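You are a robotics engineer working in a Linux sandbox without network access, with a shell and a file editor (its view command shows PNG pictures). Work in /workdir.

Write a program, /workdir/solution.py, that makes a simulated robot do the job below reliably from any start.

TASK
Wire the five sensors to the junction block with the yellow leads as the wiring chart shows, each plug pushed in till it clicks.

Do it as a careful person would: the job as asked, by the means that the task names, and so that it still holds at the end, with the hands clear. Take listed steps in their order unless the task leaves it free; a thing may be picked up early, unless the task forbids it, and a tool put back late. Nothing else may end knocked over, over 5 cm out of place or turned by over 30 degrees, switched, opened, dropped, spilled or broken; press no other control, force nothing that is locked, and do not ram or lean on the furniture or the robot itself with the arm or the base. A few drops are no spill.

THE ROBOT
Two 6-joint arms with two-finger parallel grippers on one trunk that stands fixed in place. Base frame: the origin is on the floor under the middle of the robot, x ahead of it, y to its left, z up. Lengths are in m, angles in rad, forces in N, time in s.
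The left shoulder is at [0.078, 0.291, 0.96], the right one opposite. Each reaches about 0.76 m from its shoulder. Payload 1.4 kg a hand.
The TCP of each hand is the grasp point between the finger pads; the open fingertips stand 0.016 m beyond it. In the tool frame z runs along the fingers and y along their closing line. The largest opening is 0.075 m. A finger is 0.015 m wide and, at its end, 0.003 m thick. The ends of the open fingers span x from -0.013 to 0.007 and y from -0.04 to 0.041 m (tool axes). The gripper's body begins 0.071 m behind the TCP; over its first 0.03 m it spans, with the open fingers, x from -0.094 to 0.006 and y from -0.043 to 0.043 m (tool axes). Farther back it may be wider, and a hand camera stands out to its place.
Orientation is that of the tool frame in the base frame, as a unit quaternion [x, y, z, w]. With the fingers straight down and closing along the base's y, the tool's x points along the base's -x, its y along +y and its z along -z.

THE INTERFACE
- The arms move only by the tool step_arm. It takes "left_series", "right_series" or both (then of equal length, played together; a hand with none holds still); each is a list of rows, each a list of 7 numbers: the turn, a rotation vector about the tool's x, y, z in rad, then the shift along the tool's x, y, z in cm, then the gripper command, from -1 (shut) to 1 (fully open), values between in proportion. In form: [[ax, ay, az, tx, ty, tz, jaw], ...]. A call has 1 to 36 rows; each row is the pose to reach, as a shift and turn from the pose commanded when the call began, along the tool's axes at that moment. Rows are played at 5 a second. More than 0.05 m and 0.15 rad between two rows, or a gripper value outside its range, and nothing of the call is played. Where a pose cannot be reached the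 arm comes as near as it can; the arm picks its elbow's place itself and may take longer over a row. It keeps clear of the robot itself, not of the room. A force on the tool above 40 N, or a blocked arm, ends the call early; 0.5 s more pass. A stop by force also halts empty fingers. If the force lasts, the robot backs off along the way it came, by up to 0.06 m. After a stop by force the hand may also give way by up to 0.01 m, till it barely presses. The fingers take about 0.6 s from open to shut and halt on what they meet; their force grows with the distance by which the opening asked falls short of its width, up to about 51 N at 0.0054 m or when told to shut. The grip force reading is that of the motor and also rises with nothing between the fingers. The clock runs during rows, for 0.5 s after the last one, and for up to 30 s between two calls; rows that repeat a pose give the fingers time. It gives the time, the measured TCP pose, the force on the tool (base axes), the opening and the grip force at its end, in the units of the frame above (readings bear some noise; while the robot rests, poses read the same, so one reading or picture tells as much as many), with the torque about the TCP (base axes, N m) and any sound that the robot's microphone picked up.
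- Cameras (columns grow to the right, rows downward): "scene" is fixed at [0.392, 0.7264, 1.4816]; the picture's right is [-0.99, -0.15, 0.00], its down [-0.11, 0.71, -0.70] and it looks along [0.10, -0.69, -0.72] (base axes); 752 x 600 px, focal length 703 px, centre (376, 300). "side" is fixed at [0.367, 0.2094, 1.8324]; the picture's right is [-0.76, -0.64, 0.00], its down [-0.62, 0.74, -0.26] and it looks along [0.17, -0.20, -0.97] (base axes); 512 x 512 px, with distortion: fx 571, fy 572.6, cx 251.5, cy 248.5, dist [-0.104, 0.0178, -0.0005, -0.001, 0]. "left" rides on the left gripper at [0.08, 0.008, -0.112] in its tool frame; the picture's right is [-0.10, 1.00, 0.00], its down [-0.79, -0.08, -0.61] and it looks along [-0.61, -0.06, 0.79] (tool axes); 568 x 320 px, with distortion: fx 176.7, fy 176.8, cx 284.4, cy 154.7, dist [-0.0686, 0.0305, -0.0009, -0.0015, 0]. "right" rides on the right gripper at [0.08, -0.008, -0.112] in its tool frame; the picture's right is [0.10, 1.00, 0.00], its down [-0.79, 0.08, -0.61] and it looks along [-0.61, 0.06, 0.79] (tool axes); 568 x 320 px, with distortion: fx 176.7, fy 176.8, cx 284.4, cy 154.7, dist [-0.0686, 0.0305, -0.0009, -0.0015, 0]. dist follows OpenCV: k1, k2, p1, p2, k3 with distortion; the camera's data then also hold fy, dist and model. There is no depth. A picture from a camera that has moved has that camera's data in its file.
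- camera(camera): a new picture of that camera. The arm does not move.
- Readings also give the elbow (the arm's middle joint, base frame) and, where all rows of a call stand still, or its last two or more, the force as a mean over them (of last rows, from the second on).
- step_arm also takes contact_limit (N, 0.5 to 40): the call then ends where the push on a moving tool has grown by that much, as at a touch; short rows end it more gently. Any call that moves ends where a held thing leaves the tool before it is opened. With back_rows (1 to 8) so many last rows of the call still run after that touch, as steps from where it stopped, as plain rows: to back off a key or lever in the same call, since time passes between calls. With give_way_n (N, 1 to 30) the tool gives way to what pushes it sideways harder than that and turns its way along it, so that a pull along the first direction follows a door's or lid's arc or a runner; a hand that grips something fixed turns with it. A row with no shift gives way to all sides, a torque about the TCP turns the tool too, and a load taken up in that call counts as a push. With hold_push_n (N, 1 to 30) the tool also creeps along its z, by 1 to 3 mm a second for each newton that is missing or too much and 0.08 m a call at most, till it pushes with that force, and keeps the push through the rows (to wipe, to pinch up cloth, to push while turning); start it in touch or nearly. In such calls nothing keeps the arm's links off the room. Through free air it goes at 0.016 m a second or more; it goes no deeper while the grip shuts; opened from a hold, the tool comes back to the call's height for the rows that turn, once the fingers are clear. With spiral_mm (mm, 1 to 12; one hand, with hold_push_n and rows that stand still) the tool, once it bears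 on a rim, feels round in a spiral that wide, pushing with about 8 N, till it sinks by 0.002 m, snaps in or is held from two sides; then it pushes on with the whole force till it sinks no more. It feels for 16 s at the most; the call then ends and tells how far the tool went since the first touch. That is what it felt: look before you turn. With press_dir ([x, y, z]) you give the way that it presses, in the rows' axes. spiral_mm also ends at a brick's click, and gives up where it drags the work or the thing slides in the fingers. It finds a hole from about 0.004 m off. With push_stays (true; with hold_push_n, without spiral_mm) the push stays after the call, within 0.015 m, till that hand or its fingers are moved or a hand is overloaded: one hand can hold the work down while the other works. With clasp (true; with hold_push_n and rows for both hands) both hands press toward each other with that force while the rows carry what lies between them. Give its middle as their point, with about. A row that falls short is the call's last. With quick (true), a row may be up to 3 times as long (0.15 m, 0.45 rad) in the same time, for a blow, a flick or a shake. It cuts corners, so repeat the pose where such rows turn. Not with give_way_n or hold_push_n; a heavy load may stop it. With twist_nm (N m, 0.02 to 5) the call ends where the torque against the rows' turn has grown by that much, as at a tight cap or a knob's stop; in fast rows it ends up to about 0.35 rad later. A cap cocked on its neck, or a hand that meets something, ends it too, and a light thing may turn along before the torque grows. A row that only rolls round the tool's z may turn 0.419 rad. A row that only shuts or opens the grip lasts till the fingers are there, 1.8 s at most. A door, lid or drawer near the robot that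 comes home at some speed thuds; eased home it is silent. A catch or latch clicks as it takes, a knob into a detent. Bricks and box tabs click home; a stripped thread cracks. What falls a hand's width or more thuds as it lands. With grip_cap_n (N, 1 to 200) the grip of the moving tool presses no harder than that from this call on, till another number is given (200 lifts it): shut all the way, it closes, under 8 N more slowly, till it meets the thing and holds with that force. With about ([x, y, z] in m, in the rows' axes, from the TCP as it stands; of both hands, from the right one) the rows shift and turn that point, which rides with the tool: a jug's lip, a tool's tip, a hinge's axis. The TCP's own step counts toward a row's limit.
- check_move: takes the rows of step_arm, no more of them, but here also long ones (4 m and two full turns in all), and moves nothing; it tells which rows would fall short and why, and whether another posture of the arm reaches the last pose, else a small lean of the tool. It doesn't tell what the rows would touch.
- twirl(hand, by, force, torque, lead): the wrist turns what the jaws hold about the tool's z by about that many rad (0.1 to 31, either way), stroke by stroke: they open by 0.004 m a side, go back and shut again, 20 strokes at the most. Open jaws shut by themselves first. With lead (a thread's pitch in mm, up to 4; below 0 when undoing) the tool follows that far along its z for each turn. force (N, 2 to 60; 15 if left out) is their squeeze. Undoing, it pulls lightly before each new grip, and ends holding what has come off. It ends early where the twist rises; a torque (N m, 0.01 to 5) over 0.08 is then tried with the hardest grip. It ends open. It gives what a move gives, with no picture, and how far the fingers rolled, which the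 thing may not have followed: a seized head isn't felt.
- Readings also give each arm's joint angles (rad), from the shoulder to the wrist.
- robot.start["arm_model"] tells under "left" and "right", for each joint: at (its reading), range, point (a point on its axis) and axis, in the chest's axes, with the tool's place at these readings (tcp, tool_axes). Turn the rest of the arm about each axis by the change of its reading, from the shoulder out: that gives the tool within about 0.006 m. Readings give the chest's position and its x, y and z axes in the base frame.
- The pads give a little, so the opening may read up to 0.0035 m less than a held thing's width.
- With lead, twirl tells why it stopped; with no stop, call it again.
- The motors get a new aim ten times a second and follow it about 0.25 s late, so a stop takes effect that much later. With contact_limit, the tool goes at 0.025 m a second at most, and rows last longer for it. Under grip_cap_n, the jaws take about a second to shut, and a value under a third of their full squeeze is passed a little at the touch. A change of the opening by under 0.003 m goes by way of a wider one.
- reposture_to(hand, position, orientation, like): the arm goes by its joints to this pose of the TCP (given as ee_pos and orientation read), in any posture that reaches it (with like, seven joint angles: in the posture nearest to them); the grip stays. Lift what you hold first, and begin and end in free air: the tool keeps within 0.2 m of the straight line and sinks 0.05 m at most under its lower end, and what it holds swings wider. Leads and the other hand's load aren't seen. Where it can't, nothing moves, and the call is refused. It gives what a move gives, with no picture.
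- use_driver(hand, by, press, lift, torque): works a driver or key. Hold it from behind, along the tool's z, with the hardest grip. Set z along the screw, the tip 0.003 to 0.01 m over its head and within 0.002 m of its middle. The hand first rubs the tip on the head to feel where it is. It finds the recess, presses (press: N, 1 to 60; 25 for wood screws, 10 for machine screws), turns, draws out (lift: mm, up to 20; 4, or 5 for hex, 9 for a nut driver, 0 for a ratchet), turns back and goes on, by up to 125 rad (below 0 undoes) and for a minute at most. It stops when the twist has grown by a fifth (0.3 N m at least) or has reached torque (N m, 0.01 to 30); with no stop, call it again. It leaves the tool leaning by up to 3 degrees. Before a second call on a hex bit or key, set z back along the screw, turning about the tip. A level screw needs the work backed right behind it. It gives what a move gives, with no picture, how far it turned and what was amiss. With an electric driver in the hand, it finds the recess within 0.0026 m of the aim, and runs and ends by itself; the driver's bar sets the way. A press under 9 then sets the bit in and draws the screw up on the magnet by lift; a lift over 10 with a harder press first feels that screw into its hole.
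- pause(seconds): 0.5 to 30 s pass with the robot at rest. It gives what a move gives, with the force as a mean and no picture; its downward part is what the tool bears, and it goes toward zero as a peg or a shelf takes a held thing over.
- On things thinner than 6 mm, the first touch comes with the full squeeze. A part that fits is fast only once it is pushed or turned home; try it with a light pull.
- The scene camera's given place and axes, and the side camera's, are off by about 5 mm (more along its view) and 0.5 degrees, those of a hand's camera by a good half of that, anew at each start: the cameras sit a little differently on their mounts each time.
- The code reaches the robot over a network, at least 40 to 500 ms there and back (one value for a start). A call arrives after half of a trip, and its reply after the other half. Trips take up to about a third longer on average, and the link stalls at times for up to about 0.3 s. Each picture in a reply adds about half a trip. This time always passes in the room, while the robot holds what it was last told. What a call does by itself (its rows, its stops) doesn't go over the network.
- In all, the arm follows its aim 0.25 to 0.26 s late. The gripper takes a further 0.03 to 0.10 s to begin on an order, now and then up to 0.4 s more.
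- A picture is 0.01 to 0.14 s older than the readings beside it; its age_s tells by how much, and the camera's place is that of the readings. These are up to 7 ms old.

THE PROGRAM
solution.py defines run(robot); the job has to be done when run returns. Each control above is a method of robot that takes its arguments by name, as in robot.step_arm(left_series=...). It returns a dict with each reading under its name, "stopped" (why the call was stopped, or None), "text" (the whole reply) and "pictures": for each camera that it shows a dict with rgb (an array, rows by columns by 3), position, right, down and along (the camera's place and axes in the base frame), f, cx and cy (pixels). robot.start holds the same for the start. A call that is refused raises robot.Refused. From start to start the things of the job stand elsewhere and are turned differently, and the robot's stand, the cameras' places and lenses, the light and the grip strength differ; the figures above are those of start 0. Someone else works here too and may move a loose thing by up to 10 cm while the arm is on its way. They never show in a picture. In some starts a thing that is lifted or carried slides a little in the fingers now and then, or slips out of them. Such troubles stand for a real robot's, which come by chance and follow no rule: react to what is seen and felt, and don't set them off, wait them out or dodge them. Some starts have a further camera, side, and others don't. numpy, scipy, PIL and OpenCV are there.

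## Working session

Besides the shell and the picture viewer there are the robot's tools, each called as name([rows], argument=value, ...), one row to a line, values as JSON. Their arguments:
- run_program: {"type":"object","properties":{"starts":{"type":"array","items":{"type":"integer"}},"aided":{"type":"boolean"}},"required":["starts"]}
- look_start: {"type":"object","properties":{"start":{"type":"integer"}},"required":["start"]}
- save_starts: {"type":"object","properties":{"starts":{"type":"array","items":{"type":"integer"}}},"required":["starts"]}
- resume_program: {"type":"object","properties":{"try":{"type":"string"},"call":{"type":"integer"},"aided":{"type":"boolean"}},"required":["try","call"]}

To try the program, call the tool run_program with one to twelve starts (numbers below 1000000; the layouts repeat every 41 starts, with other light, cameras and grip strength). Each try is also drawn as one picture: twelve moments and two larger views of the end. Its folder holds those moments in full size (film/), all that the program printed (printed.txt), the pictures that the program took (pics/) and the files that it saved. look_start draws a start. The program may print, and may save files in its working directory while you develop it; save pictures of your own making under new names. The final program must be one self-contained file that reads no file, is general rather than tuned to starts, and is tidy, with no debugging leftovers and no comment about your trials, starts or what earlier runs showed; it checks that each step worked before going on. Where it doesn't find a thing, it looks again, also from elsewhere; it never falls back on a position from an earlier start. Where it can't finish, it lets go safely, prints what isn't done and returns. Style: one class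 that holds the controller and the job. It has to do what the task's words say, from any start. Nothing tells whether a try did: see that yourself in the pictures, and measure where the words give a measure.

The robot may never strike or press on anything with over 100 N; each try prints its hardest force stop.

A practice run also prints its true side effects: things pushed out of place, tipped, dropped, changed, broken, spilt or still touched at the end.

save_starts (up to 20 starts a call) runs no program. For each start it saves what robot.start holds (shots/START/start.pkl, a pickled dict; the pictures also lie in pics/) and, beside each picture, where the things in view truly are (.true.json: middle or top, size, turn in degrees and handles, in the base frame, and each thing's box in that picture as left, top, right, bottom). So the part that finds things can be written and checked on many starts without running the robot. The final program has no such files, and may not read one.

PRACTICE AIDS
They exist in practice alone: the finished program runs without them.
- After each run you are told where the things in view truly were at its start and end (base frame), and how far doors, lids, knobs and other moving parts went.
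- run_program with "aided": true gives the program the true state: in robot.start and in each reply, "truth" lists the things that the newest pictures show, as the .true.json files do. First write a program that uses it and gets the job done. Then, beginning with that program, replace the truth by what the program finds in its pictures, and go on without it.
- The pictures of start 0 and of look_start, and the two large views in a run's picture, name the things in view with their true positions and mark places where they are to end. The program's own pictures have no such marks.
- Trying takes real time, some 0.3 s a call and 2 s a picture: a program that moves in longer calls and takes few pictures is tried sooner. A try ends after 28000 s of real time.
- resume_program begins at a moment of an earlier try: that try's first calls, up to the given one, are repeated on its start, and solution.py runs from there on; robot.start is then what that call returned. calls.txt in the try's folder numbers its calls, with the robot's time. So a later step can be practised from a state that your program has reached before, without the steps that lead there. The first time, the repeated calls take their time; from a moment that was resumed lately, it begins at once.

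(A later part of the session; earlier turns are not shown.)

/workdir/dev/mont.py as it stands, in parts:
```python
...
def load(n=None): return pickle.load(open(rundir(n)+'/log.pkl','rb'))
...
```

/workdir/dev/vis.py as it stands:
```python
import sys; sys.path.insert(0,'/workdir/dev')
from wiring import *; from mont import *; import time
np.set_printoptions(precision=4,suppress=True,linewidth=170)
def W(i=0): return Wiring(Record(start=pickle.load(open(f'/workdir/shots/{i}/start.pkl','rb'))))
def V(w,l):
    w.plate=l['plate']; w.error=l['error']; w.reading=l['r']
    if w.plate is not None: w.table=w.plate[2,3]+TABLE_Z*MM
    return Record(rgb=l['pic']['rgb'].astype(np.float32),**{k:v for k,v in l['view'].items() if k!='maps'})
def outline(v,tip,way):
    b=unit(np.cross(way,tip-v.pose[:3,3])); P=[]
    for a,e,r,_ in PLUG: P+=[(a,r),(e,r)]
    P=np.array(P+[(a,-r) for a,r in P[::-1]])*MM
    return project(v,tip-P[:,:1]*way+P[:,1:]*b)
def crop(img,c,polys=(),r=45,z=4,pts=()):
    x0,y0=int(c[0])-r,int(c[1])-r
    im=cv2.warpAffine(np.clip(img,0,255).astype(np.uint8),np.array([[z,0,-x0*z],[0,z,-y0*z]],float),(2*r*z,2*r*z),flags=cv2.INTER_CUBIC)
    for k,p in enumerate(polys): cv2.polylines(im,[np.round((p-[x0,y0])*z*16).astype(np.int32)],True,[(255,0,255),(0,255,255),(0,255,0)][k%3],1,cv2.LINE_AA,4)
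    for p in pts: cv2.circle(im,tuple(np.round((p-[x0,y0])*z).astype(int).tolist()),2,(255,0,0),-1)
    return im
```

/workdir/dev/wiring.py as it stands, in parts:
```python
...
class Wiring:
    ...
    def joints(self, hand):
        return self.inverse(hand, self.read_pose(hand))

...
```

```bash
cd /workdir && cat src/50_hand.py
```

```text
    # ------------------------------------------------------------- picking a plug

    def grip_pose(self, plug, style):
        """The pose that grips a lying plug with the fingertips down, and how it is then held."""
        heading = turn(style.yaw * UP) @ plug.way
        rotation = turn(style.lean * heading) @ axes(
            heading * np.sin(style.tilt) - UP * np.cos(style.tilt), heading)
        point = plug.waist + (WAIST - style.back) * plug.way
        corners = np.vstack([(FINGER[:3] + [-style.toe, style.radius + MM, MM]) * [1, side, 1]
                             for side in (1, -1)]) @ rotation.T + point
        depth = ((corners[:, 2] - self.ground(corners)) / rotation[2, 2]).max()
        pinch = np.array([style.toe, 0, depth])
        way = rotation.T @ heading * np.sign(np.cos(style.yaw))
        return (pose(rotation, point - rotation @ pinch),
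                Record(pinch=pinch, way=way, tip=pinch + style.back * way))

    @staticmethod
    def styles(kind, tries=0):
        """Ways to grip, the best first: to "plug" in, "shift" or "pull" a plug, or a "cable"."""
        yaws, leans = np.array([0, 0.25, -0.25]), np.array([0, 0.13, -0.13, 0.26, -0.26])
        tilts, back, radius, toe = (0.35, 0.25, 0.12), GRIP, PLUG_RADIUS, 0
        if kind != "plug":
            yaws = np.linspace(-1, 1, 9)
            yaws = yaws if kind == "pull" else np.r_[yaws, yaws + np.pi]
            tilts, back, radius, toe = (0, 0.4, -0.3, -0.55, -0.8), WAIST, CABLE_RADIUS, -0.006
        if kind in ("shift", "pull"):
            leans, radius = np.r_[leans, 0.38, -0.38], PLUG_RADIUS
            back = (WAIST, 0.017, 0.036)[tries % 3]
        styles = [Record(yaw=yaw, tilt=tilt, lean=lean, back=back, radius=radius, toe=toe * tilt,
                         cost=1.5 * abs(np.sin(yaw)) + 1.5 * abs(lean) + abs(tilt - tilts[0]))
                  for yaw, tilt, lean in itertools.product(yaws, tilts, leans)]
        return sorted(styles, key=lambda style: style.cost)

    def plan_grip(self, hand, plug, styles):
        """The best of these ways to grip that has room and some reach to spare, or None."""
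        best, lowest = None, np.inf
        for style in styles if distance(plug.waist[:2], self.links[hand].foot[:2]) < 0.75 else ():
            if style.cost >= lowest:
                break
            tool, held = self.grip_pose(plug, style)
            cost = style.cost + 3 * max(0.15 - self.margin(hand, self.posture(hand, tool)), 0)
            if cost < lowest and held.pinch[2] < 0.0152 and all(
                    self.room(hand, shifted(tool, up * UP)) > 0.003 for up in (0, 0.03)):
                best, lowest = style, cost
        return best

    def opening(self, hand):
        return self.reading[hand + "_opening"]

    def holds_plug(self, hand):
        return 0.011 < self.opening(hand) < 0.0142

    def lower(self, hand, goal):
        """Bring the fingertips down in this pose till they touch the table; the pose there."""
        self.settle(hand, shifted(goal, 0.013 * UP), np.zeros(3), (0.0015, 0.0015, 0.004))
        for depth in (0.003, 0.006, 0.009, 0.012):
            self.glide(hand, shifted(goal, -depth * UP), 0.004, urge=1.3)
            height = self.tool(hand)[2, 3] - goal[2, 3]
            if height + depth > 0.0025:
                break
        if height > 0.0025:
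            # A finger stands on a cable or on the plate's edge: draw it in and go on down.
            self.p('high', *self.err(hand, goal))  #DEV
            self.glide(hand, shifted(goal, height * UP), urge=0.5)
            self.set_jaw(hand, self.jaw[hand] - 0.006, grip_cap_n=GENTLE)
            self.glide(hand, shifted(goal, -0.002 * UP), 0.003, urge=1)
        self.p('landed', *self.err(hand, goal), self.force(hand))  #DEV
        return shifted(goal, min(height, 0) * UP)

    def approach(self, hand, thing, style, fit):
        """Set the open fingers down around a plug or a cable, guided by the hand's camera.

        Gives the pose there, or None.
        """
        def goal(height):
            return shifted(self.grip_pose(thing, style)[0], height * UP)

        # Shut, the fingers pass the loops without getting one between them.
        wide = (AJAR + 0.016 * abs(np.sin(style.yaw))) / abs(np.cos(style.yaw))
        self.jaw[hand] = 0 if self.seated else wide
        if not self.travel(hand, shifted(goal(0.06), -0.016 * turn(style.yaw * UP) @ thing.way)):
            return None
        planned = thing.way
        for height, reach, swing in ((0.025, 0.014, np.pi), (0.013, 0.006, 0.3)):
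            view = self.look(hand)
            seen = fit(view, thing.waist, thing.way, reach, swing, 9000)
            self.p('pick fit', self.on_plate(seen.waist), seen.way, seen.match)  #DEV
            if seen.match < 0.25:
                thing.missed += 1
                return None
            if not view.fixed:
                seen.waist = self.fix_height(view, seen.waist, thing.waist)
            thing.waist, thing.way, thing.checked, thing.missed = seen.waist, seen.way, True, 0
            if thing.way @ planned < 0.8 or self.room(hand, goal(0)) < -0.002:
                return None
            self.glide(hand, goal(height))
            if self.jaw[hand] < wide:
                self.set_jaw(hand, wide, rows=1, grip_cap_n=FIRM)
        if (wide - AJAR) * abs(style.lean) > 0.003:
            # Wide open, the lower finger of a leaning hand meets the table too early.
            self.lower(hand, goal((wide - AJAR) * abs(style.lean) / 2))
            self.set_jaw(hand, AJAR, rows=4, grip_cap_n=GENTLE)
        return self.lower(hand, goal(0))

    def pick(self, hand, plug, style):
        """Grip a lying plug; how it is held, or None."""
        landed = self.approach(hand, plug, style, self.fit_plug)
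        if landed is None:
            return None
        goal, held = self.grip_pose(plug, style)
        if abs(style.lean) > 0.2:
            # The lower finger of a leaning hand rises as it shuts, so the hand has to follow down.
            self.glide(hand, landed, push=-7 * abs(style.lean) * UP, urge=1)
            self.p('pushed', *self.err(hand, goal))  #DEV
        self.set_jaw(hand, PINCH, rows=6, grip_cap_n=GENTLE)
        self.p('gentle', self.opening(hand), *self.err(hand, goal))  #DEV
        self.set_jaw(hand, PINCH, rows=3, grip_cap_n=FIRM)
        self.p('shut', self.opening(hand), self.reading[hand + '_gripper_force'], *self.err(hand, goal))  #DEV
        if not self.holds_plug(hand):
            self.let_go(hand)
            return None
        held.tip = held.tip + held.way * ((goal - self.tool(hand))[:3, 3] @ plug.way)
        self.rise(hand, 0.032)
        return held

    def pick_cable(self, hand, spot, style):
        """Grip a cable that lies on the table; how it is held, or None."""
        goal = self.approach(hand, spot, style, self.fit_cable)
        if goal is None:
            return None
        self.glide(hand, goal, push=-2 * UP, urge=1)
        self.set_jaw(hand, 0, rows=6, grip_cap_n=2 * GENTLE)
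        self.glide(hand, shifted(goal, 0.02 * UP), 0.01)
        self.p('cable', self.opening(hand)); self.look(hand, False)  #DEV
        if self.opening(hand) < MM:
            self.let_go(hand)
            return None
        return self.grip_pose(spot, style)[1]

    def beneath(self, hand, held):
        """Where a held plug would lie on the table straight below."""
        return np.r_[apply(self.tool(hand), held.pinch)[:2], self.table + PLUG_RADIUS]

    def lay_down(self, hand, held, goal, height):
        """Put what the hand holds on the table, in a pose as for gripping it there.

        Gives where a plug then lies, also if it has slipped out before.
        """
        goal = shifted(goal, max(self.table + 0.004 - apply(goal, held.tip)[2], MM) * UP)
        if (self.opening(hand) > self.jaw[hand] + 0.002
                and self.travel(hand, shifted(goal, 0.025 * UP), height)):
            self.glide(hand, goal, 0.008)
        place = self.beneath(hand, held)
        self.let_go(hand)
        return place

    def moved(self, plug, place):
        """Note where a plug has got to."""
        plug.waist, plug.checked, self.handled = place, False, place

    def let_go(self, hand):
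        self.pull[hand] = np.zeros(6)
        self.glide(hand, self.tool(hand), urge=1)
        self.set_jaw(hand, max(AJAR, self.opening(hand) + 0.012), rows=3, grip_cap_n=FIRM)
        self.rise(hand, 0.04)

    # ------------------------------------------------- turning a plug and plugging it in

    def holding(self, held, tip, azimuth, slant=0.0):
        """The tool's pose with a held plug's tip here and its tail slanting away by so much."""
        out = turn(azimuth * UP) @ self.plate[:3, 0]
        tilt = self.angle(held) - slant
        rotation = axes(out * np.sin(tilt) - UP * np.cos(tilt), -out)
        return pose(rotation, tip - rotation @ held.tip)

    @staticmethod
    def angle(held):
        """The angle between a held plug and the fingers."""
        return np.arctan2(held.way[0], held.way[2])

    @staticmethod
    def turned(held, angle):
        """The held plug once it has turned in the fingers to this angle."""
        way = np.array([np.sin(angle), 0, np.cos(angle)])
        centre = held.pinch - 0.0015 * held.way
        return Record(pinch=centre + 0.0015 * way, way=way,
                      tip=centre + way * np.linalg.norm(held.tip - centre))

    def plan_seat(self, hand, held, socket):
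        """The best azimuth from which to plug in, or None."""
        options = []
        for azimuth in np.arange(-1.6, 1.61, 0.2):
            tool = self.holding(held, self.mouth(socket), azimuth)
            room = min(self.room(hand, shifted(tool, -PIN * UP), -15 * UP, held.tip),
                       self.room(hand, shifted(tool, 0.03 * UP)))
            if room > 0.002:
                options.append(Record(azimuth=azimuth,
                                      cost=0.5 * abs(azimuth) + 100 * max(0.012 - room, 0)))
        return min(options, key=lambda option: option.cost, default=None)

    def pivot_pose(self, held, plan, slant):
        """The pose in which the held plug touches the wall at this slant."""
        clear = max(PIN_RADIUS * np.cos(slant), PLUG_RADIUS * np.cos(slant) - PIN * np.sin(slant))
        return self.holding(self.turned(held, plan.angle + slant),
                            plan.spot + clear * self.plate[:3, 0], plan.azimuth, slant)

    def plan_pivot(self, hand, held, socket):
        """Where and how far to turn a held plug so that it can go into this socket, or None."""
        apart = np.abs(WALLS[:, 1] - SOCKETS[socket, 1])
        walls, tolls = np.flatnonzero(apart < 0.2), 1.5 * apart + 0.5 * self.wall_misses
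        for other in self.seated:
            tolls += 0.5 * np.exp(-((WALLS[:, 1] - SOCKETS[other, 1]) / 0.06) ** 2)
        plans = []
        for angle in (0.6, 0.48, 0.38, 0.28, 0.18):
            seat = self.plan_seat(hand, self.turned(held, angle + 0.05), socket)
            for wall, azimuth in itertools.product(walls, (0, 0.25, -0.25) if seat else ()):
                cost = seat.cost + abs(angle - 0.4) + 2 * abs(azimuth) + tolls[wall]
                plans.append(Record(wall=wall, spot=apply(self.plate, WALLS[wall]),
                                    azimuth=azimuth, angle=angle, cost=cost))
        for plan in sorted(plans, key=lambda plan: plan.cost):
            if all(self.room(hand, self.pivot_pose(held, plan, slant), -3 * self.plate[:3, 0],
                             held.tip) > 0.002 for slant in (self.angle(held) - plan.angle, 0.1)):
                return plan
        return None

    def pivot(self, hand, held, plan):
        """Stand the plug upright in a light grip by pressing it against a wall; how it is held."""
        out, slant = turn(plan.azimuth * UP) @ self.plate[:3, 0], self.angle(held) - plan.angle
        start = self.pivot_pose(held, plan, slant)
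        if not self.travel(hand, shifted(start, 0.012 * out + 0.01 * UP)):
            return None
        self.look(hand)
        if not self.holds_plug(hand):
            return None
        self.settle(hand, shifted(start, 0.003 * out), held.tip, (0.004, 0.004, 0.002), 2)
        # The grip is harder on a plug that is held by two of its edges, and after misses.
        harder = 2 * (self.opening(hand) > 0.013) + float(self.wall_misses.sum())
        least = min(LIGHT + harder, GENTLE)
        self.set_jaw(hand, PINCH, rows=4, grip_cap_n=least)
        flat, gaps = apply(self.pivot_pose(held, plan, 0), held.pinch), [1, 1]
        for push in (*np.arange(0.8, 6.3, 0.6), 7.2, 8.4, 9.6):
            slant = max(slant - 0.3, 0)
            grip = max(least, float(np.interp(push, (3.2, 3.8, 7.2), (LIGHT, 4.5, GENTLE))))
            if not (self.glide(hand, self.pivot_pose(held, plan, slant), 0.003, -push * out,
                               held.tip, grip_cap_n=grip) and self.holds_plug(hand)):
                break
            gaps.append((apply(self.tool(hand), held.pinch) - flat) @ out)
            if gaps[-1] < -0.0043 or (gaps[-1] < 0.0005 and gaps[-2] - gaps[-1] < 0.0012):
                break
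        self.p('pivot', push, np.round(1000 * np.array(gaps[2:]), 1), self.reading[hand + '_gripper_force'])  #DEV
        self.set_jaw(hand, 0 if self.holds_plug(hand) else PINCH, rows=3, grip_cap_n=FIRM)
        view = self.look(hand, fix=False)
        wall = self.surface(view, plan.spot, self.plate[:3, 0])
        self.report(hand, self.turned(held, plan.angle), 'flat')  #DEV
        self.glide(hand, shifted(self.tool(hand), 0.006 * out), 0.01)
        self.glide(hand, shifted(self.tool(hand), 0.006 * out + 0.04 * UP))
        if not self.holds_plug(hand) or gaps[-1] > 0.005:
            return None
        return self.report(hand, self.see_held([view, self.look(hand)], self.turned(held, plan.angle), wall), 'walled' if wall else 'unwalled')  #DEV
        return self.see_held([view, self.look(hand)], self.turned(held, plan.angle), wall)

    def press(self, hand, held, tool, force, nod=0, roll=0):
        """Push the held plug down where it stands, rocked out of this pose; its tip's height."""
        side = tool[:3, 1]
        rotation = turn(nod * side + roll * np.cross(side, UP)) @ tool[:3, :3]
        goal = pose(rotation, apply(self.tool(hand), held.tip) - rotation @ held.tip)
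        self.glide(hand, goal, 0.002, -force * UP, held.tip, urge=1)
        self.p('press', force, np.round(1000 * (apply(self.tool(hand), held.tip) - self.at_mouth), 1), self.force(hand))  #DEV
        return apply(self.tool(hand), held.tip)[2]

    def push_home(self, hand, held, tool):
        """Lower the plug from over its socket, push it in and rock it.

        True once it clicks, None if it goes down beside the socket.
        """
        heard, top = len(self.sounds), apply(tool, held.tip)
        for _ in range(3):
            self.settle(hand, shifted(tool, 0.004 * UP), held.tip, (0.0007, 0.0007, 0.002), 3)
            self.look(hand)
            if distance(apply(self.tool(hand), held.tip)[:2], top[:2]) < MM:
                break
        self.glide(hand, shifted(tool, -0.002 * UP), 0.002, urge=1)
        self.look(hand, False); self.report(hand, held, 'touch')  #DEV
        depths = []
        for push in PUSHES:
            depths.append(top[2] - self.press(hand, held, tool, *push))
            on_rim = len(depths) == 3 and depths[2] < min(0.005, depths[0] + 0.002)
            clicked, beside = "snap" in self.sounds[heard:], depths[-1] > 0.014 + 0.0004 * push[0]
            if clicked or on_rim or beside or not self.holds_plug(hand):
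                break
        if not clicked: self.look(hand, False); self.report(hand, held, 'failed')  #DEV
        self.press(hand, held, tool, 19 if clicked else 1)
        return "snap" in self.sounds[heard:] or (None if beside else False)

    def seat(self, hand, held, socket):
        """Plug in an upright plug, feeling around if its pin misses the hole; True if it clicks."""
        def over(plan, ahead, aside):
            tool = self.holding(held, self.mouth(socket), plan.azimuth)
            return shifted(tool, (ahead * np.cross(tool[:3, 1], UP) + aside * tool[:3, 1]) * MM)

        self.at_mouth = self.mouth(socket)  #DEV
        for height, *offset in ((0.1, 0, 0), (0, -2, 0), (0, 2, 0), (CRUISE, 0, 0), (0, -4, 0),
                                (0, 0, 2), (0, 0, -2)):
            plan = self.plan_seat(hand, held, socket)
            if not plan:
                break
            tool = over(plan, *offset)
            near = distance(tool[:2, 3], self.tool(hand)[:2, 3]) < 0.045
            if not self.travel(hand, shifted(tool, 0.02 * UP), height if near else CRUISE):
                break
            views = [self.look(hand)]
            self.settle(hand, shifted(tool, 0.008 * UP), held.tip, 0.003, 2)
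            seen = self.see_slip(views + [self.look(hand)], held)
            if not (seen and self.holds_plug(hand)):
                break
            if seen is not held:
                held, plan = seen, self.plan_seat(hand, seen, socket)
                if not plan:
                    break
                tool = over(plan, 0, 0)
                self.glide(hand, shifted(tool, 0.01 * UP))
            clicked = self.push_home(hand, held, tool)
            if clicked:
                self.seated.add(socket)
                return True
            if not self.holds_plug(hand):
                # The plug may have stayed half in its socket.
                self.p('HALFIN')  #DEV
                self.let_go(hand)
                if self.regrip(hand, held, shifted(tool, -PIN * UP)):
                    self.draw_out(hand, held, tool)
                break
            self.glide(hand, shifted(self.tool(hand), 0.02 * UP), 0.005)
            if clicked is None:
                break
        return False

    def plan_regrip(self, socket, side):
        """How to grip a seated plug, if possible with the hand nearer to a place; or None."""
        lying = Record(waist=apply(self.plate, [0.1, 0, TABLE_Z * MM + PLUG_RADIUS]),
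                       way=self.plate[:3, 0])
        picked = self.grip_pose(lying, self.styles("plug")[0])[1]
        for hand, angle in itertools.product(
                sorted(HANDS, key=lambda hand: distance(self.links[hand].foot, side)),
                (0.4, 0.25, 0.6)):
            held = self.turned(picked, angle)
            plan = self.plan_seat(hand, held, socket)
            if plan:
                return hand, held, self.holding(held, self.mouth(socket) - PIN * UP, plan.azimuth)
        return None

    def regrip(self, hand, held, tool):
        """Grip a plug that stands in a socket, in this pose; True if it is held."""
        self.park(max(HANDS, key=lambda other: other != hand))
        self.jaw[hand] = AJAR
        if not self.travel(hand, shifted(tool, 0.05 * UP)):
            return False
        for height in (0.03, 0):
            self.look(hand)
            self.glide(hand, shifted(tool, height * UP), 0.01)
            self.settle(hand, shifted(tool, height * UP), held.pinch, 0.002, 2)
        self.p('around', *self.err(hand, tool), self.force(hand))  #DEV
        self.set_jaw(hand, 0, rows=4, grip_cap_n=FIRM)
        self.p('gripped', self.opening(hand), *self.err(hand, tool), self.force(hand))  #DEV
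        return self.opening(hand) > 0.011

    def draw_out(self, hand, held, tool):
        """Pull the held plug out of its socket, rocking it; True once it is out."""
        low = apply(self.tool(hand), held.tip)[2]
        out = any(self.press(hand, held, tool, -force, *rock) > low + 0.015
                  for force, *rock in PUSHES[1:])
        self.glide(hand, self.tool(hand), urge=1)
        return out and self.holds_plug(hand)

    def press_again(self, socket):
        """Push a seated plug home once more, for a tug may have raised it."""
        grip = self.plan_regrip(socket, self.mouth(socket))
        if grip:
            self.at_mouth = self.mouth(socket); self.p('AGAIN', socket, grip[0])  #DEV
            if self.regrip(*grip):
                self.tugged.remove(socket)
                for push in PUSHES[3:]:
                    self.press(*grip, *push)
            self.let_go(grip[0])
            self.get_clear(grip[0], self.mouth(socket))
```

```bash
cd /workdir && sed -n 42,58p runs/059_start105/calls.txt | cut -c1-260; echo; sed -n 94,108p runs/059_start106/calls.txt | cut -c1-260; python - <<'EOF'
import sys; sys.path.insert(0,'dev')
from vis import *
for r,cs in (('59_105',range(42,62)),('59_106',range(69,110))):
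    log=load(r); w=W()
    print(r,log[-1]['plate'][:3,3])
    for l in log:
        if int(l['tag'].split()[0]) in cs and l['cam']=='right':
            v=V(w,l); q=w.joints('right'); print(l['tag'],q,'elbow',q[2]+w.links['right'].bend, l['r']['right_contact_force'])
EOF
```

```text
42 91.9 s camera
43 94.5 s step_arm
44 99.3 s step_arm
45 99.4 s camera
46 101.2 s step_arm
47 102.8 s step_arm
48 103.5 s reposture_to
49 104.3 s reposture_to
50 105.7 s step_arm
51 108.4 s step_arm
52 110.4 s step_arm
53 111.8 s step_arm
54 112.9 s step_arm
55 114.3 s step_arm
56 114.3 s camera
57 116.0 s step_arm
58 117.4 s step_arm

94 203.3 s step_arm
95 204.9 s step_arm
96 206.5 s step_arm
97 208.3 s step_arm
98 209.1 s reposture_to
99 209.9 s reposture_to
100 214.0 s step_arm
101 214.8 s reposture_to
102 215.6 s reposture_to
103 219.5 s step_arm
104 220.3 s reposture_to
105 221.1 s reposture_to
106 222.1 s step_arm
107 223.5 s step_arm
108 225.1 s step_arm
59_105 [0.4643 0.0406 0.7767]
42  [ 0.4501  1.205  -0.7967  1.2121 -0.191  -0.9609] elbow 0.5339539285524157 [4.1, 1.7, -1.7]
45  [ 0.8325  1.2054 -0.8897  0.7335 -0.4053  0.782 ] elbow 0.44096852461239644 [-4.7, -4.9, 1.2]
56  [ 0.8702  1.2138 -0.8906  0.7633 -0.4023  0.8199] elbow 0.4400091772049942 [5.0, 1.6, -1.0]
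59  [ 0.8555  1.2723 -1.1875  0.9738 -0.3986  0.7983] elbow 0.14311453419813192 [-4.0, -4.9, 0.1]
61  [ 0.9027  1.1228 -0.7932  0.8171 -0.4023  0.8608] elbow 0.5374490139404289 [7.2, 9.4, -1.0]
59_106 [0.4125 0.1395 0.7673]
71  [ 0.949   1.1858 -0.8134  0.8214 -0.455   0.8628] elbow 0.5172596521570657 [2.5, -2.1, 0.4]
74  [ 0.9296  1.2626 -1.1176  1.0492 -0.4466  0.8368] elbow 0.2130388489382904 [-2.9, -4.0, 0.6]
76  [ 0.9662  1.1474 -0.9077  0.6901  0.0242 -0.0039] elbow 0.4229052098943509 [0.2, -0.3, 1.7]
79  [ 0.9715  1.1855 -0.8839  0.6431  0.0365 -0.0089] elbow 0.44671732057424696 [-1.5, -2.3, -0.9]
83  [ 0.9726  1.1761 -0.8549  0.6184  0.0355 -0.0071] elbow 0.4757760484234761 [1.2, 1.5, -1.0]
87  [ 0.9686  1.1751 -0.8653  0.6205  0.0375 -0.0094] elbow 0.4653652409493534 [5.2, 7.9, -0.3]
91  [ 0.9662  1.1772 -0.8737  0.6426  0.0485 -0.0085] elbow 0.45692364977141975 [1.8, 3.2, 0.4]
93  [ 0.966   1.1802 -0.8559  0.6304  0.0464 -0.0104] elbow 0.47471852719817054 [-1.3, -0.6, 1.5]
```

```bash
cd /workdir && cat src/60_survey.py src/65_free.py | grep -v '#DEV'
```

```text
    # ------------------------------------------------------------ telling the leads apart

    def mouth(self, socket):
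        return apply(self.plate, SOCKETS[socket])

    def loose_plugs(self, views, count):
        """The count best plugs that these views show, each plug once."""
        for view in views:
            view.plugs = getattr(view, "plugs", None) or self.find_plugs(view)
        plugs = []
        for plug in sorted((p for view in views for p in view.plugs), key=lambda p: -p.match):
            bodies = [other.waist + np.arange(-0.02, 0.021, 0.005)[:, None] * other.way
                      for other in plugs]
            if plug.match > 0.25 and all(distance(b, plug.waist).min() > 0.0095 for b in bodies):
                plugs.append(Record(**vars(plug), socket=None, checked=False, missed=0))
        for plug, old in itertools.product(plugs, self.layout.ends if self.layout else []):
            if old.socket is None and distance(plug.waist, old.waist) < 0.012:
                plug.missed = old.missed
                if old.checked and abs(plug.way @ old.way) > 0.9:
                    plug.waist, plug.way, plug.checked = old.waist, old.way, True
        return plugs[:count]

    def remembered(self, ends):
        """What the last survey says against each two of these ends being one lead's.

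        As in a layout's regrets, the last two rows and columns stand for ends that aren't seen.
        """
        if not self.layout:
            return 0
        apart = distance([[end.waist] for end in ends], [old.waist for old in self.layout.ends])
        apart = np.pad(apart, (0, 2), constant_values=0.05)
        stayed = apart < 0.012
        moves = np.where(stayed, 0, 1 + 30 * apart + 6 * stayed.any(0) + 6 * stayed.any(1)[:, None])
        costs = moves[:, None, :, None] + moves[None, :, None, :] + self.layout.regrets / 2
        return np.minimum(costs.min((2, 3)), 20)

    def expect(self, place, socket):
        """Note that the plug which turns up near this place ends the lead in that socket."""
        layout = self.layout
        stale = [index for index, end in enumerate(layout.ends) if end.socket == socket]
        layout.regrets[stale] = layout.regrets[:, stale] = 100
        layout.ends[:0] = [Record(waist=end, socket=socket) for end in (place, self.mouth(socket))]
        layout.regrets = np.pad(layout.regrets, (2, 0), constant_values=100)
        layout.regrets[[0, 1], [1, 0]] = 0

    def reopen(self, socket):
        """Note that a plug has come out of this socket."""
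        self.seated.remove(socket)
        self.tugged = set(self.seated)
        if self.layout and self.wiring[socket] in self.seated:
            self.expect(self.mouth(socket), self.wiring[socket])

    @staticmethod
    def regrets(costs, count):
        """For each two ends, how much dearer the cheapest count pairs get if they are a pair."""
        @functools.lru_cache(None)
        def best(free, pairs):
            if pairs == 0 or len(free) < 2 * pairs:
                return 1e6 * pairs
            first, rest = min(free), free - {min(free)}
            return min(best(rest, pairs),
                       *(costs[first, other] + best(rest - {other}, pairs - 1) for other in rest))

        ends = range(len(costs))
        totals = costs + [[best(frozenset(ends) - {a, b}, count - 1) if a != b else 1e6
                           for b in ends] for a in ends]
        return totals - totals.min()

    def clutter(self, views, places):
        """How much lies on the table around each of these places for a plug."""
        around = np.array(list(itertools.product(np.arange(-0.04, 0.031, 0.005),
                                                 np.arange(-0.024, 0.025, 0.003))))
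        points = [place.waist + around @ [place.way, np.cross(UP, place.way)] for place in places]
        black, _, cable, valid = sum(sample(self.lead_maps(view), project(view, points)).mean(1)
                                     for view in views).T
        return (black + cable + 0.01) / (valid + 0.05)

    def sort_out(self, views):
        """The loose plugs and the seated ends of unfinished leads, each with its mate if seen."""
        unfinished = [pair for pair in self.wiring.items() if not set(pair) <= self.seated]
        plugs = self.loose_plugs(views, len(SOCKETS) - len(self.seated) + 2)
        if not plugs:
            return None
        ends = plugs + [Record(waist=self.mouth(s), socket=s)
                        for s, _ in unfinished if s in self.seated]
        traces, lines = zip(*(self.trace(view, plugs) for view in views))
        loose, known = len(plugs), len(ends)
        costs = np.full((known + 2,) * 2, 10.0)
        costs[:loose, :loose] = np.minimum(np.mean(traces, 0) + np.min(traces, 0), 44) / 2
        places = np.array([end.waist for end in ends])
        costs[:known, :known] += 100 * (distance(places[:, None], places) > LEAD + 0.07)
        costs += self.remembered(ends)
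        for plug, own in zip(plugs, zip(*lines)):
            plug.line = min(own, key=lambda line: line.cost)
        doubts = np.array([70 * max(0.5 - plug.match, 0) + 0.5 * plug.line.cost + 4 * plug.missed
                           for plug in plugs] + [-1000] * (known - loose) + [24, 24])
        regrets = self.regrets(costs + doubts + doubts[:, None],
                               min(len(unfinished), known + 2) // 2)
        for end, row, doubt in zip(ends, regrets, doubts):
            end.real = row.min() < 1e-6
            end.mate = ends[row.argmin()] if end.real and row.argmin() < known else None
            end.margin, end.doubt = np.sort(row)[1], doubt
            end.other, end.tied = (end.mate or end).waist, (end.mate or end).socket is not None
        sure = sum(bool(end.mate) and end.doubt < 12 and (end.socket is None or end.margin > 6)
                   for end in ends) == len(unfinished)
        return Record(ends=ends, regrets=regrets, sure=sure, views=views)

    def look_from(self, hand, tilt, asides):
        """Views from a hand over the plate at these distances from its middle."""
        views, self.jaw[hand] = [], 0.075
        for y in asides:
            place = apply(self.plate, [0.04 + 0.1 * tilt, y * HANDS[hand], CRUISE])
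            self.travel(hand, pose(axes((np.sin(tilt), 0, -np.cos(tilt)), (-1, 0, 0)), place))
            views.append(self.look(hand))
        self.park(hand)
        return views

    def above_sockets(self, view):
        """The colours that a view shows where each socket's plug would stand."""
        points = self.mouth(slice(None))[:, None] + np.arange(0, 0.056, 0.002)[:, None] * UP
        colours = sample(view.rgb, project(view, points))
        return np.log(colours / np.percentile(view.rgb, 75, axis=(0, 1)) + 0.1)

    def inspect(self):
        """Clear views from the fixed cameras; a socket that looks empty again counts as open."""
        self.park_both()
        views = [self.look(name) for name in self.cameras]
        if views and self.seated:
            change = np.mean([np.abs(self.above_sockets(view) - self.empty[view.name])
                              for view in views], (0, 2, 3))
            socket = min(self.seated, key=lambda s: change[s])
            if change[socket] < (0.7 if "pop" in self.sounds else 0.18):
                self.reopen(socket)
        self.sounds = []
        return views

    def survey(self, views, closely):
        """See how the leads lie, by these views and where needed from the hands as well."""
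        layout = None if closely else self.sort_out(views)
        if not (layout and layout.sure):
            for hand in HANDS:
                views = views + self.look_from(hand, 0.1, [0.32, 0.1])
            layout = self.sort_out(views)
        self.layout = layout

    # ------------------------------------------------ a lead caught in the chart's foot

    def corner(self, side):
        """The chart's left (-1) or right (1) front corner."""
        return apply(self.chart, [side * CARD[0, 3], 0, 0])

    def snagged(self, plug):
        """The side on which a plug's cable runs into the chart's foot, or nearly so; else 0."""
        near, far = apply(np.linalg.inv(self.chart), [plug.waist, plug.other])
        side = np.sign(near[0])
        if not plug.real or not side * far[0] < CARD[0, 3] < side * near[0]:
            return 0
        return side * (np.interp(CARD[0, 3], (side * far[0], side * near[0]),
                                 (far[2], near[2])) < 0.014)

    def pointing(self, hand, spot, steepest):
        """The pose in which shut fingertips reach out to a spot; None if it is too far."""
        out = unit((spot - self.links[hand].foot) * [1, 1, 0])
        for pitch in np.arange(steepest, 0.35, -0.1):
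            fingers = out * np.cos(pitch) - UP * np.sin(pitch)
            roll = np.interp(pitch, (0.4, 0.5, 0.6, 0.7), (1.2, 1, 0.3, 0))
            rotation = turn(-HANDS[hand] * roll * fingers) @ axes(fingers, -out)
            tool = pose(rotation, spot - rotation @ (FINGER_APEX * [1, 0, 1]))
            if self.margin(hand, self.posture(hand, tool)) > 0.04:
                return tool
        return None

    def plan_touch(self, hand, chart, side):
        """The pose in which shut fingertips touch a chart by its corner; None if out of reach."""
        return self.pointing(hand, apply(chart, [side * (CARD[0, 3] - 0.018), 0.016, 0]), 0.9)

    def touch(self, hand, goal):
        """Set the fingertips on the chart in this pose; the pose before it from which they came."""
        before = shifted(goal, 0.025 * self.chart[:3, 2])
        beside = shifted(before, self.chart[:3, :3] @ [-0.12 * HANDS[hand], 0, 0.02])
        self.jaw[hand] = 0
        if self.travel(hand, beside) and self.glide(hand, before):
            self.glide(hand, goal, 0.005)
        return beside

    def plan_pull(self, hand, held, ends, other):
        """The poses that take a held plug along a line, clear of the other hand in that pose."""
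        centres, radii = self.hand_balls(AJAR)
        way, options = unit((ends[1] - ends[0]) * [1, 1, 0]), []
        for yaw, lean, tilt in itertools.product(np.linspace(-1.2, 1.2, 7),
                                                 np.linspace(-0.6, 0.6, 5), (0, -0.3, -0.6)):
            heading = turn(yaw * UP) @ way
            rotation = turn(lean * heading) @ axes(heading * np.sin(tilt) - UP * np.cos(tilt),
                                                   heading)
            tools = [pose(rotation, end - rotation @ held.pinch) for end in ends]
            apart = (distance(apply(tools[0], centres)[:, None], apply(other, centres))
                     - radii - radii[:, None]).min()
            room = min(self.room(hand, tool) for tool in tools)
            options.append((2 * abs(yaw) + abs(lean) + tilt + 100 * max(0.05 - apart, 0)
                            + 500 * max(0.006 - room, 0), tools))
        return min(options, key=lambda option: option[0])[1]

    def haul(self, hand, goal, side):
        """Pull a held lead toward a pose; True as soon as the chart's corner follows it."""
        corner, start = self.corner(side), self.tool(hand)
        move = between(start, goal)
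        for share in np.linspace(0, 1, int(np.linalg.norm(move[:3]) / 0.02) + 2)[1:]:
            pulled = self.glide(hand, start @ nudge(share * move), 0.005) and self.holds_plug(hand)
            self.follow_chart()
            if distance(self.corner(side), corner) > 0.008:
                return True
            if not pulled:
                break
        return False

    def lean(self, hand, goal, push):
        """Push from a pose, but not so hard that the wrist counts as blocked; the force met."""
        q = self.posture(hand, goal)
        strain = self.strain(hand, q, push, np.zeros(3))
        share = min(1, 0.13 / np.abs(strain).max())
        self.glide(hand, goal, push=share * push, urge=1)
        unhindered = self.jacobian(hand, q, np.zeros(3)) @ strain
        moved = (self.tool(hand) - goal)[:3, 3]
        return np.linalg.norm(push) * np.clip(share - moved @ push / (unhindered @ push), 0, 1)

    def peel(self, hand, other, side):
        """Pull a taut lead along the chart's foot while the other hand holds the chart back.

        It ends where the lead goes slack or the chart slides aside. False if the hands can't go on.
        """
        tool, stop = self.tool(hand), self.plan_touch(other, self.chart, side)
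        if stop is None or distance(self.chart[:3, 3], self.chart_home[:3, 3]) > 0.1:
            return False
        corner, beside = self.corner(side), self.touch(other, stop)
        course, tensions = self.chart[:3, :3] @ [-0.2 * side, -0.14, 1], [0]
        for step in range(1, 50):
            way, force = unit(tool[:3, 3] - corner), min(tensions[-1] + 2, 16)
            self.lean(other, stop, -0.8 * force * way)
            tensions.append(self.lean(hand, tool, force * way))
            tool = shifted(tool, (self.tool(hand) - tool)[:3, 3] @ way / (course @ way) * course)
            if step % 5 == 0:
                self.follow_chart()
            slack = step > 5 and max(tensions[-3:]) < 2
            able = self.holds_plug(hand) and self.room(hand, tool) > -0.005
            if slack or not able or abs((self.corner(side) - corner) @ self.chart[:3, 0]) > 0.012:
                break
        self.glide(hand, shifted(tool, -0.015 * way))
        self.glide(other, shifted(self.tool(other), 0.03 * self.chart[:3, 2]))
        self.glide(other, beside)
        self.follow_chart()
        return able

    def work_loose(self, hand, other, side, goal):
        """Pull a held lead toward a pose and beyond; True once the chart no longer follows it."""
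        for _ in range(7):
            if not self.haul(hand, goal, side):
                return self.holds_plug(hand)
            if not self.peel(hand, other, side):
                break
            tool = self.tool(hand)
            goal = shifted(tool, 0.06 * unit(tool[:3, 3] - self.corner(side)))
        return False

    def short_of_block(self, spot):
        """A spot, moved out if it is too near the block."""
        return spot + max(0.1 - self.on_plate(spot)[0], 0) * self.plate[:3, 0]

    def rake(self, hand, plug, side, way):
        """Sweep a plug round the chart's corner with the fingertips, till its cable runs so."""
        centre = np.r_[self.corner(side)[:2], self.table]
        length, start = distance(plug.waist, centre), unit((plug.waist - centre) * [1, 1, 0])
        start = turn(side * 0.026 / length * UP) @ start
        tools = [self.pointing(hand, self.short_of_block(spot), 1.3)
                 for spot in centre + length * unit(np.linspace(start, way, 7))]
        self.jaw[hand] = 0
        if all(tool is not None for tool in tools) and self.travel(
                hand, shifted(tools[0], 0.04 * UP)):
            for tool in tools:
                if not self.glide(hand, tool, 0.006, push=-2 * UP):
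                    break
            self.rise(hand, 0.04)

    def free(self, plug, side, tries):
        """Do a step toward freeing the lead of a plug beside the chart; True once it is free."""
        hand, other = sorted(HANDS, key=lambda hand: HANDS[hand] * side)
        length = distance(self.corner(side), plug.waist)
        way = turn(0.4 * side * UP) @ unit(self.chart[:3, 2] * [1, 1, 0])
        style = self.plan_grip(hand, plug, self.styles("pull"))
        if not style or style.cost > 0.9 + 0.25 * tries:
            self.rake(hand, plug, side, way)
            return False
        held = self.pick(hand, plug, style)
        if not held:
            return False
        rising = unit(way + 0.4 * UP)
        stop = self.plan_touch(other, shifted(self.chart, 0.02 * way), side)
        ends = self.corner(side) + np.outer([length + 0.02, length + 0.07], rising)
        first, last = self.plan_pull(hand, held, ends, self.tool(other) if stop is None else stop)
        self.glide(hand, shifted(first, -0.02 * rising), 0.01)
        free = self.work_loose(hand, other, side, last)
        self.park(other)
        plug.waist, plug.way = self.short_of_block(self.beneath(hand, held)), way
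        socket = min(SENSORS, key=lambda s: abs(SOCKETS[s, 1] - 0.17 * HANDS[hand]))
        place = free and self.plan_place(hand, style, plug, socket)
        style = self.plan_grip(hand, plug, self.styles("pull")) or style
        goal = place.goal if place else self.grip_pose(plug, style)[0]
        self.moved(plug, self.lay_down(hand, held, goal, 0.02 if place else -0.01))
        return free

    def restore_chart(self, side):
        """Push a corner of the chart that was drawn forward back to where it stood."""
        self.park_both()
        self.follow_chart()
        home = apply(self.chart_home, [side * CARD[0, 3], 0, 0])
        hand = min(HANDS, key=lambda hand: distance(self.links[hand].foot, home))
        now = self.plan_touch(hand, self.chart, side)
        before = self.plan_touch(hand, self.chart_home, side)
        drawn = (home - self.corner(side)) @ self.plate[:3, 0]
        if drawn > 0.02 and now is not None and before is not None:
            self.touch(hand, now)
            self.glide(hand, before, 0.005)
            self.glide(hand, now)
            self.park(hand)
            self.follow_chart()

    def free_leads(self):
        """Free each lead that lies caught in the chart's foot."""
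        self.survey(self.inspect(), closely=False)
        plugs = self.layout.ends if self.layout and self.cameras else []
        for plug, side in [(plug, self.snagged(plug)) for plug in filter(self.snagged, plugs)]:
            for tries in range(8):
                free = self.free(plug, side, tries)
                for corner in (side, -side):
                    self.restore_chart(corner)
                self.survey(self.inspect(), closely=False)
                if free or not self.layout:
                    break
                plug = min((end for end in self.layout.ends if end.real),
                           key=lambda end: distance(end.line.points, self.corner(side)).min()
                           + min(distance(end.waist, plug.waist), 0.04)
                           + min(distance(end.other, plug.other), 0.04))
```

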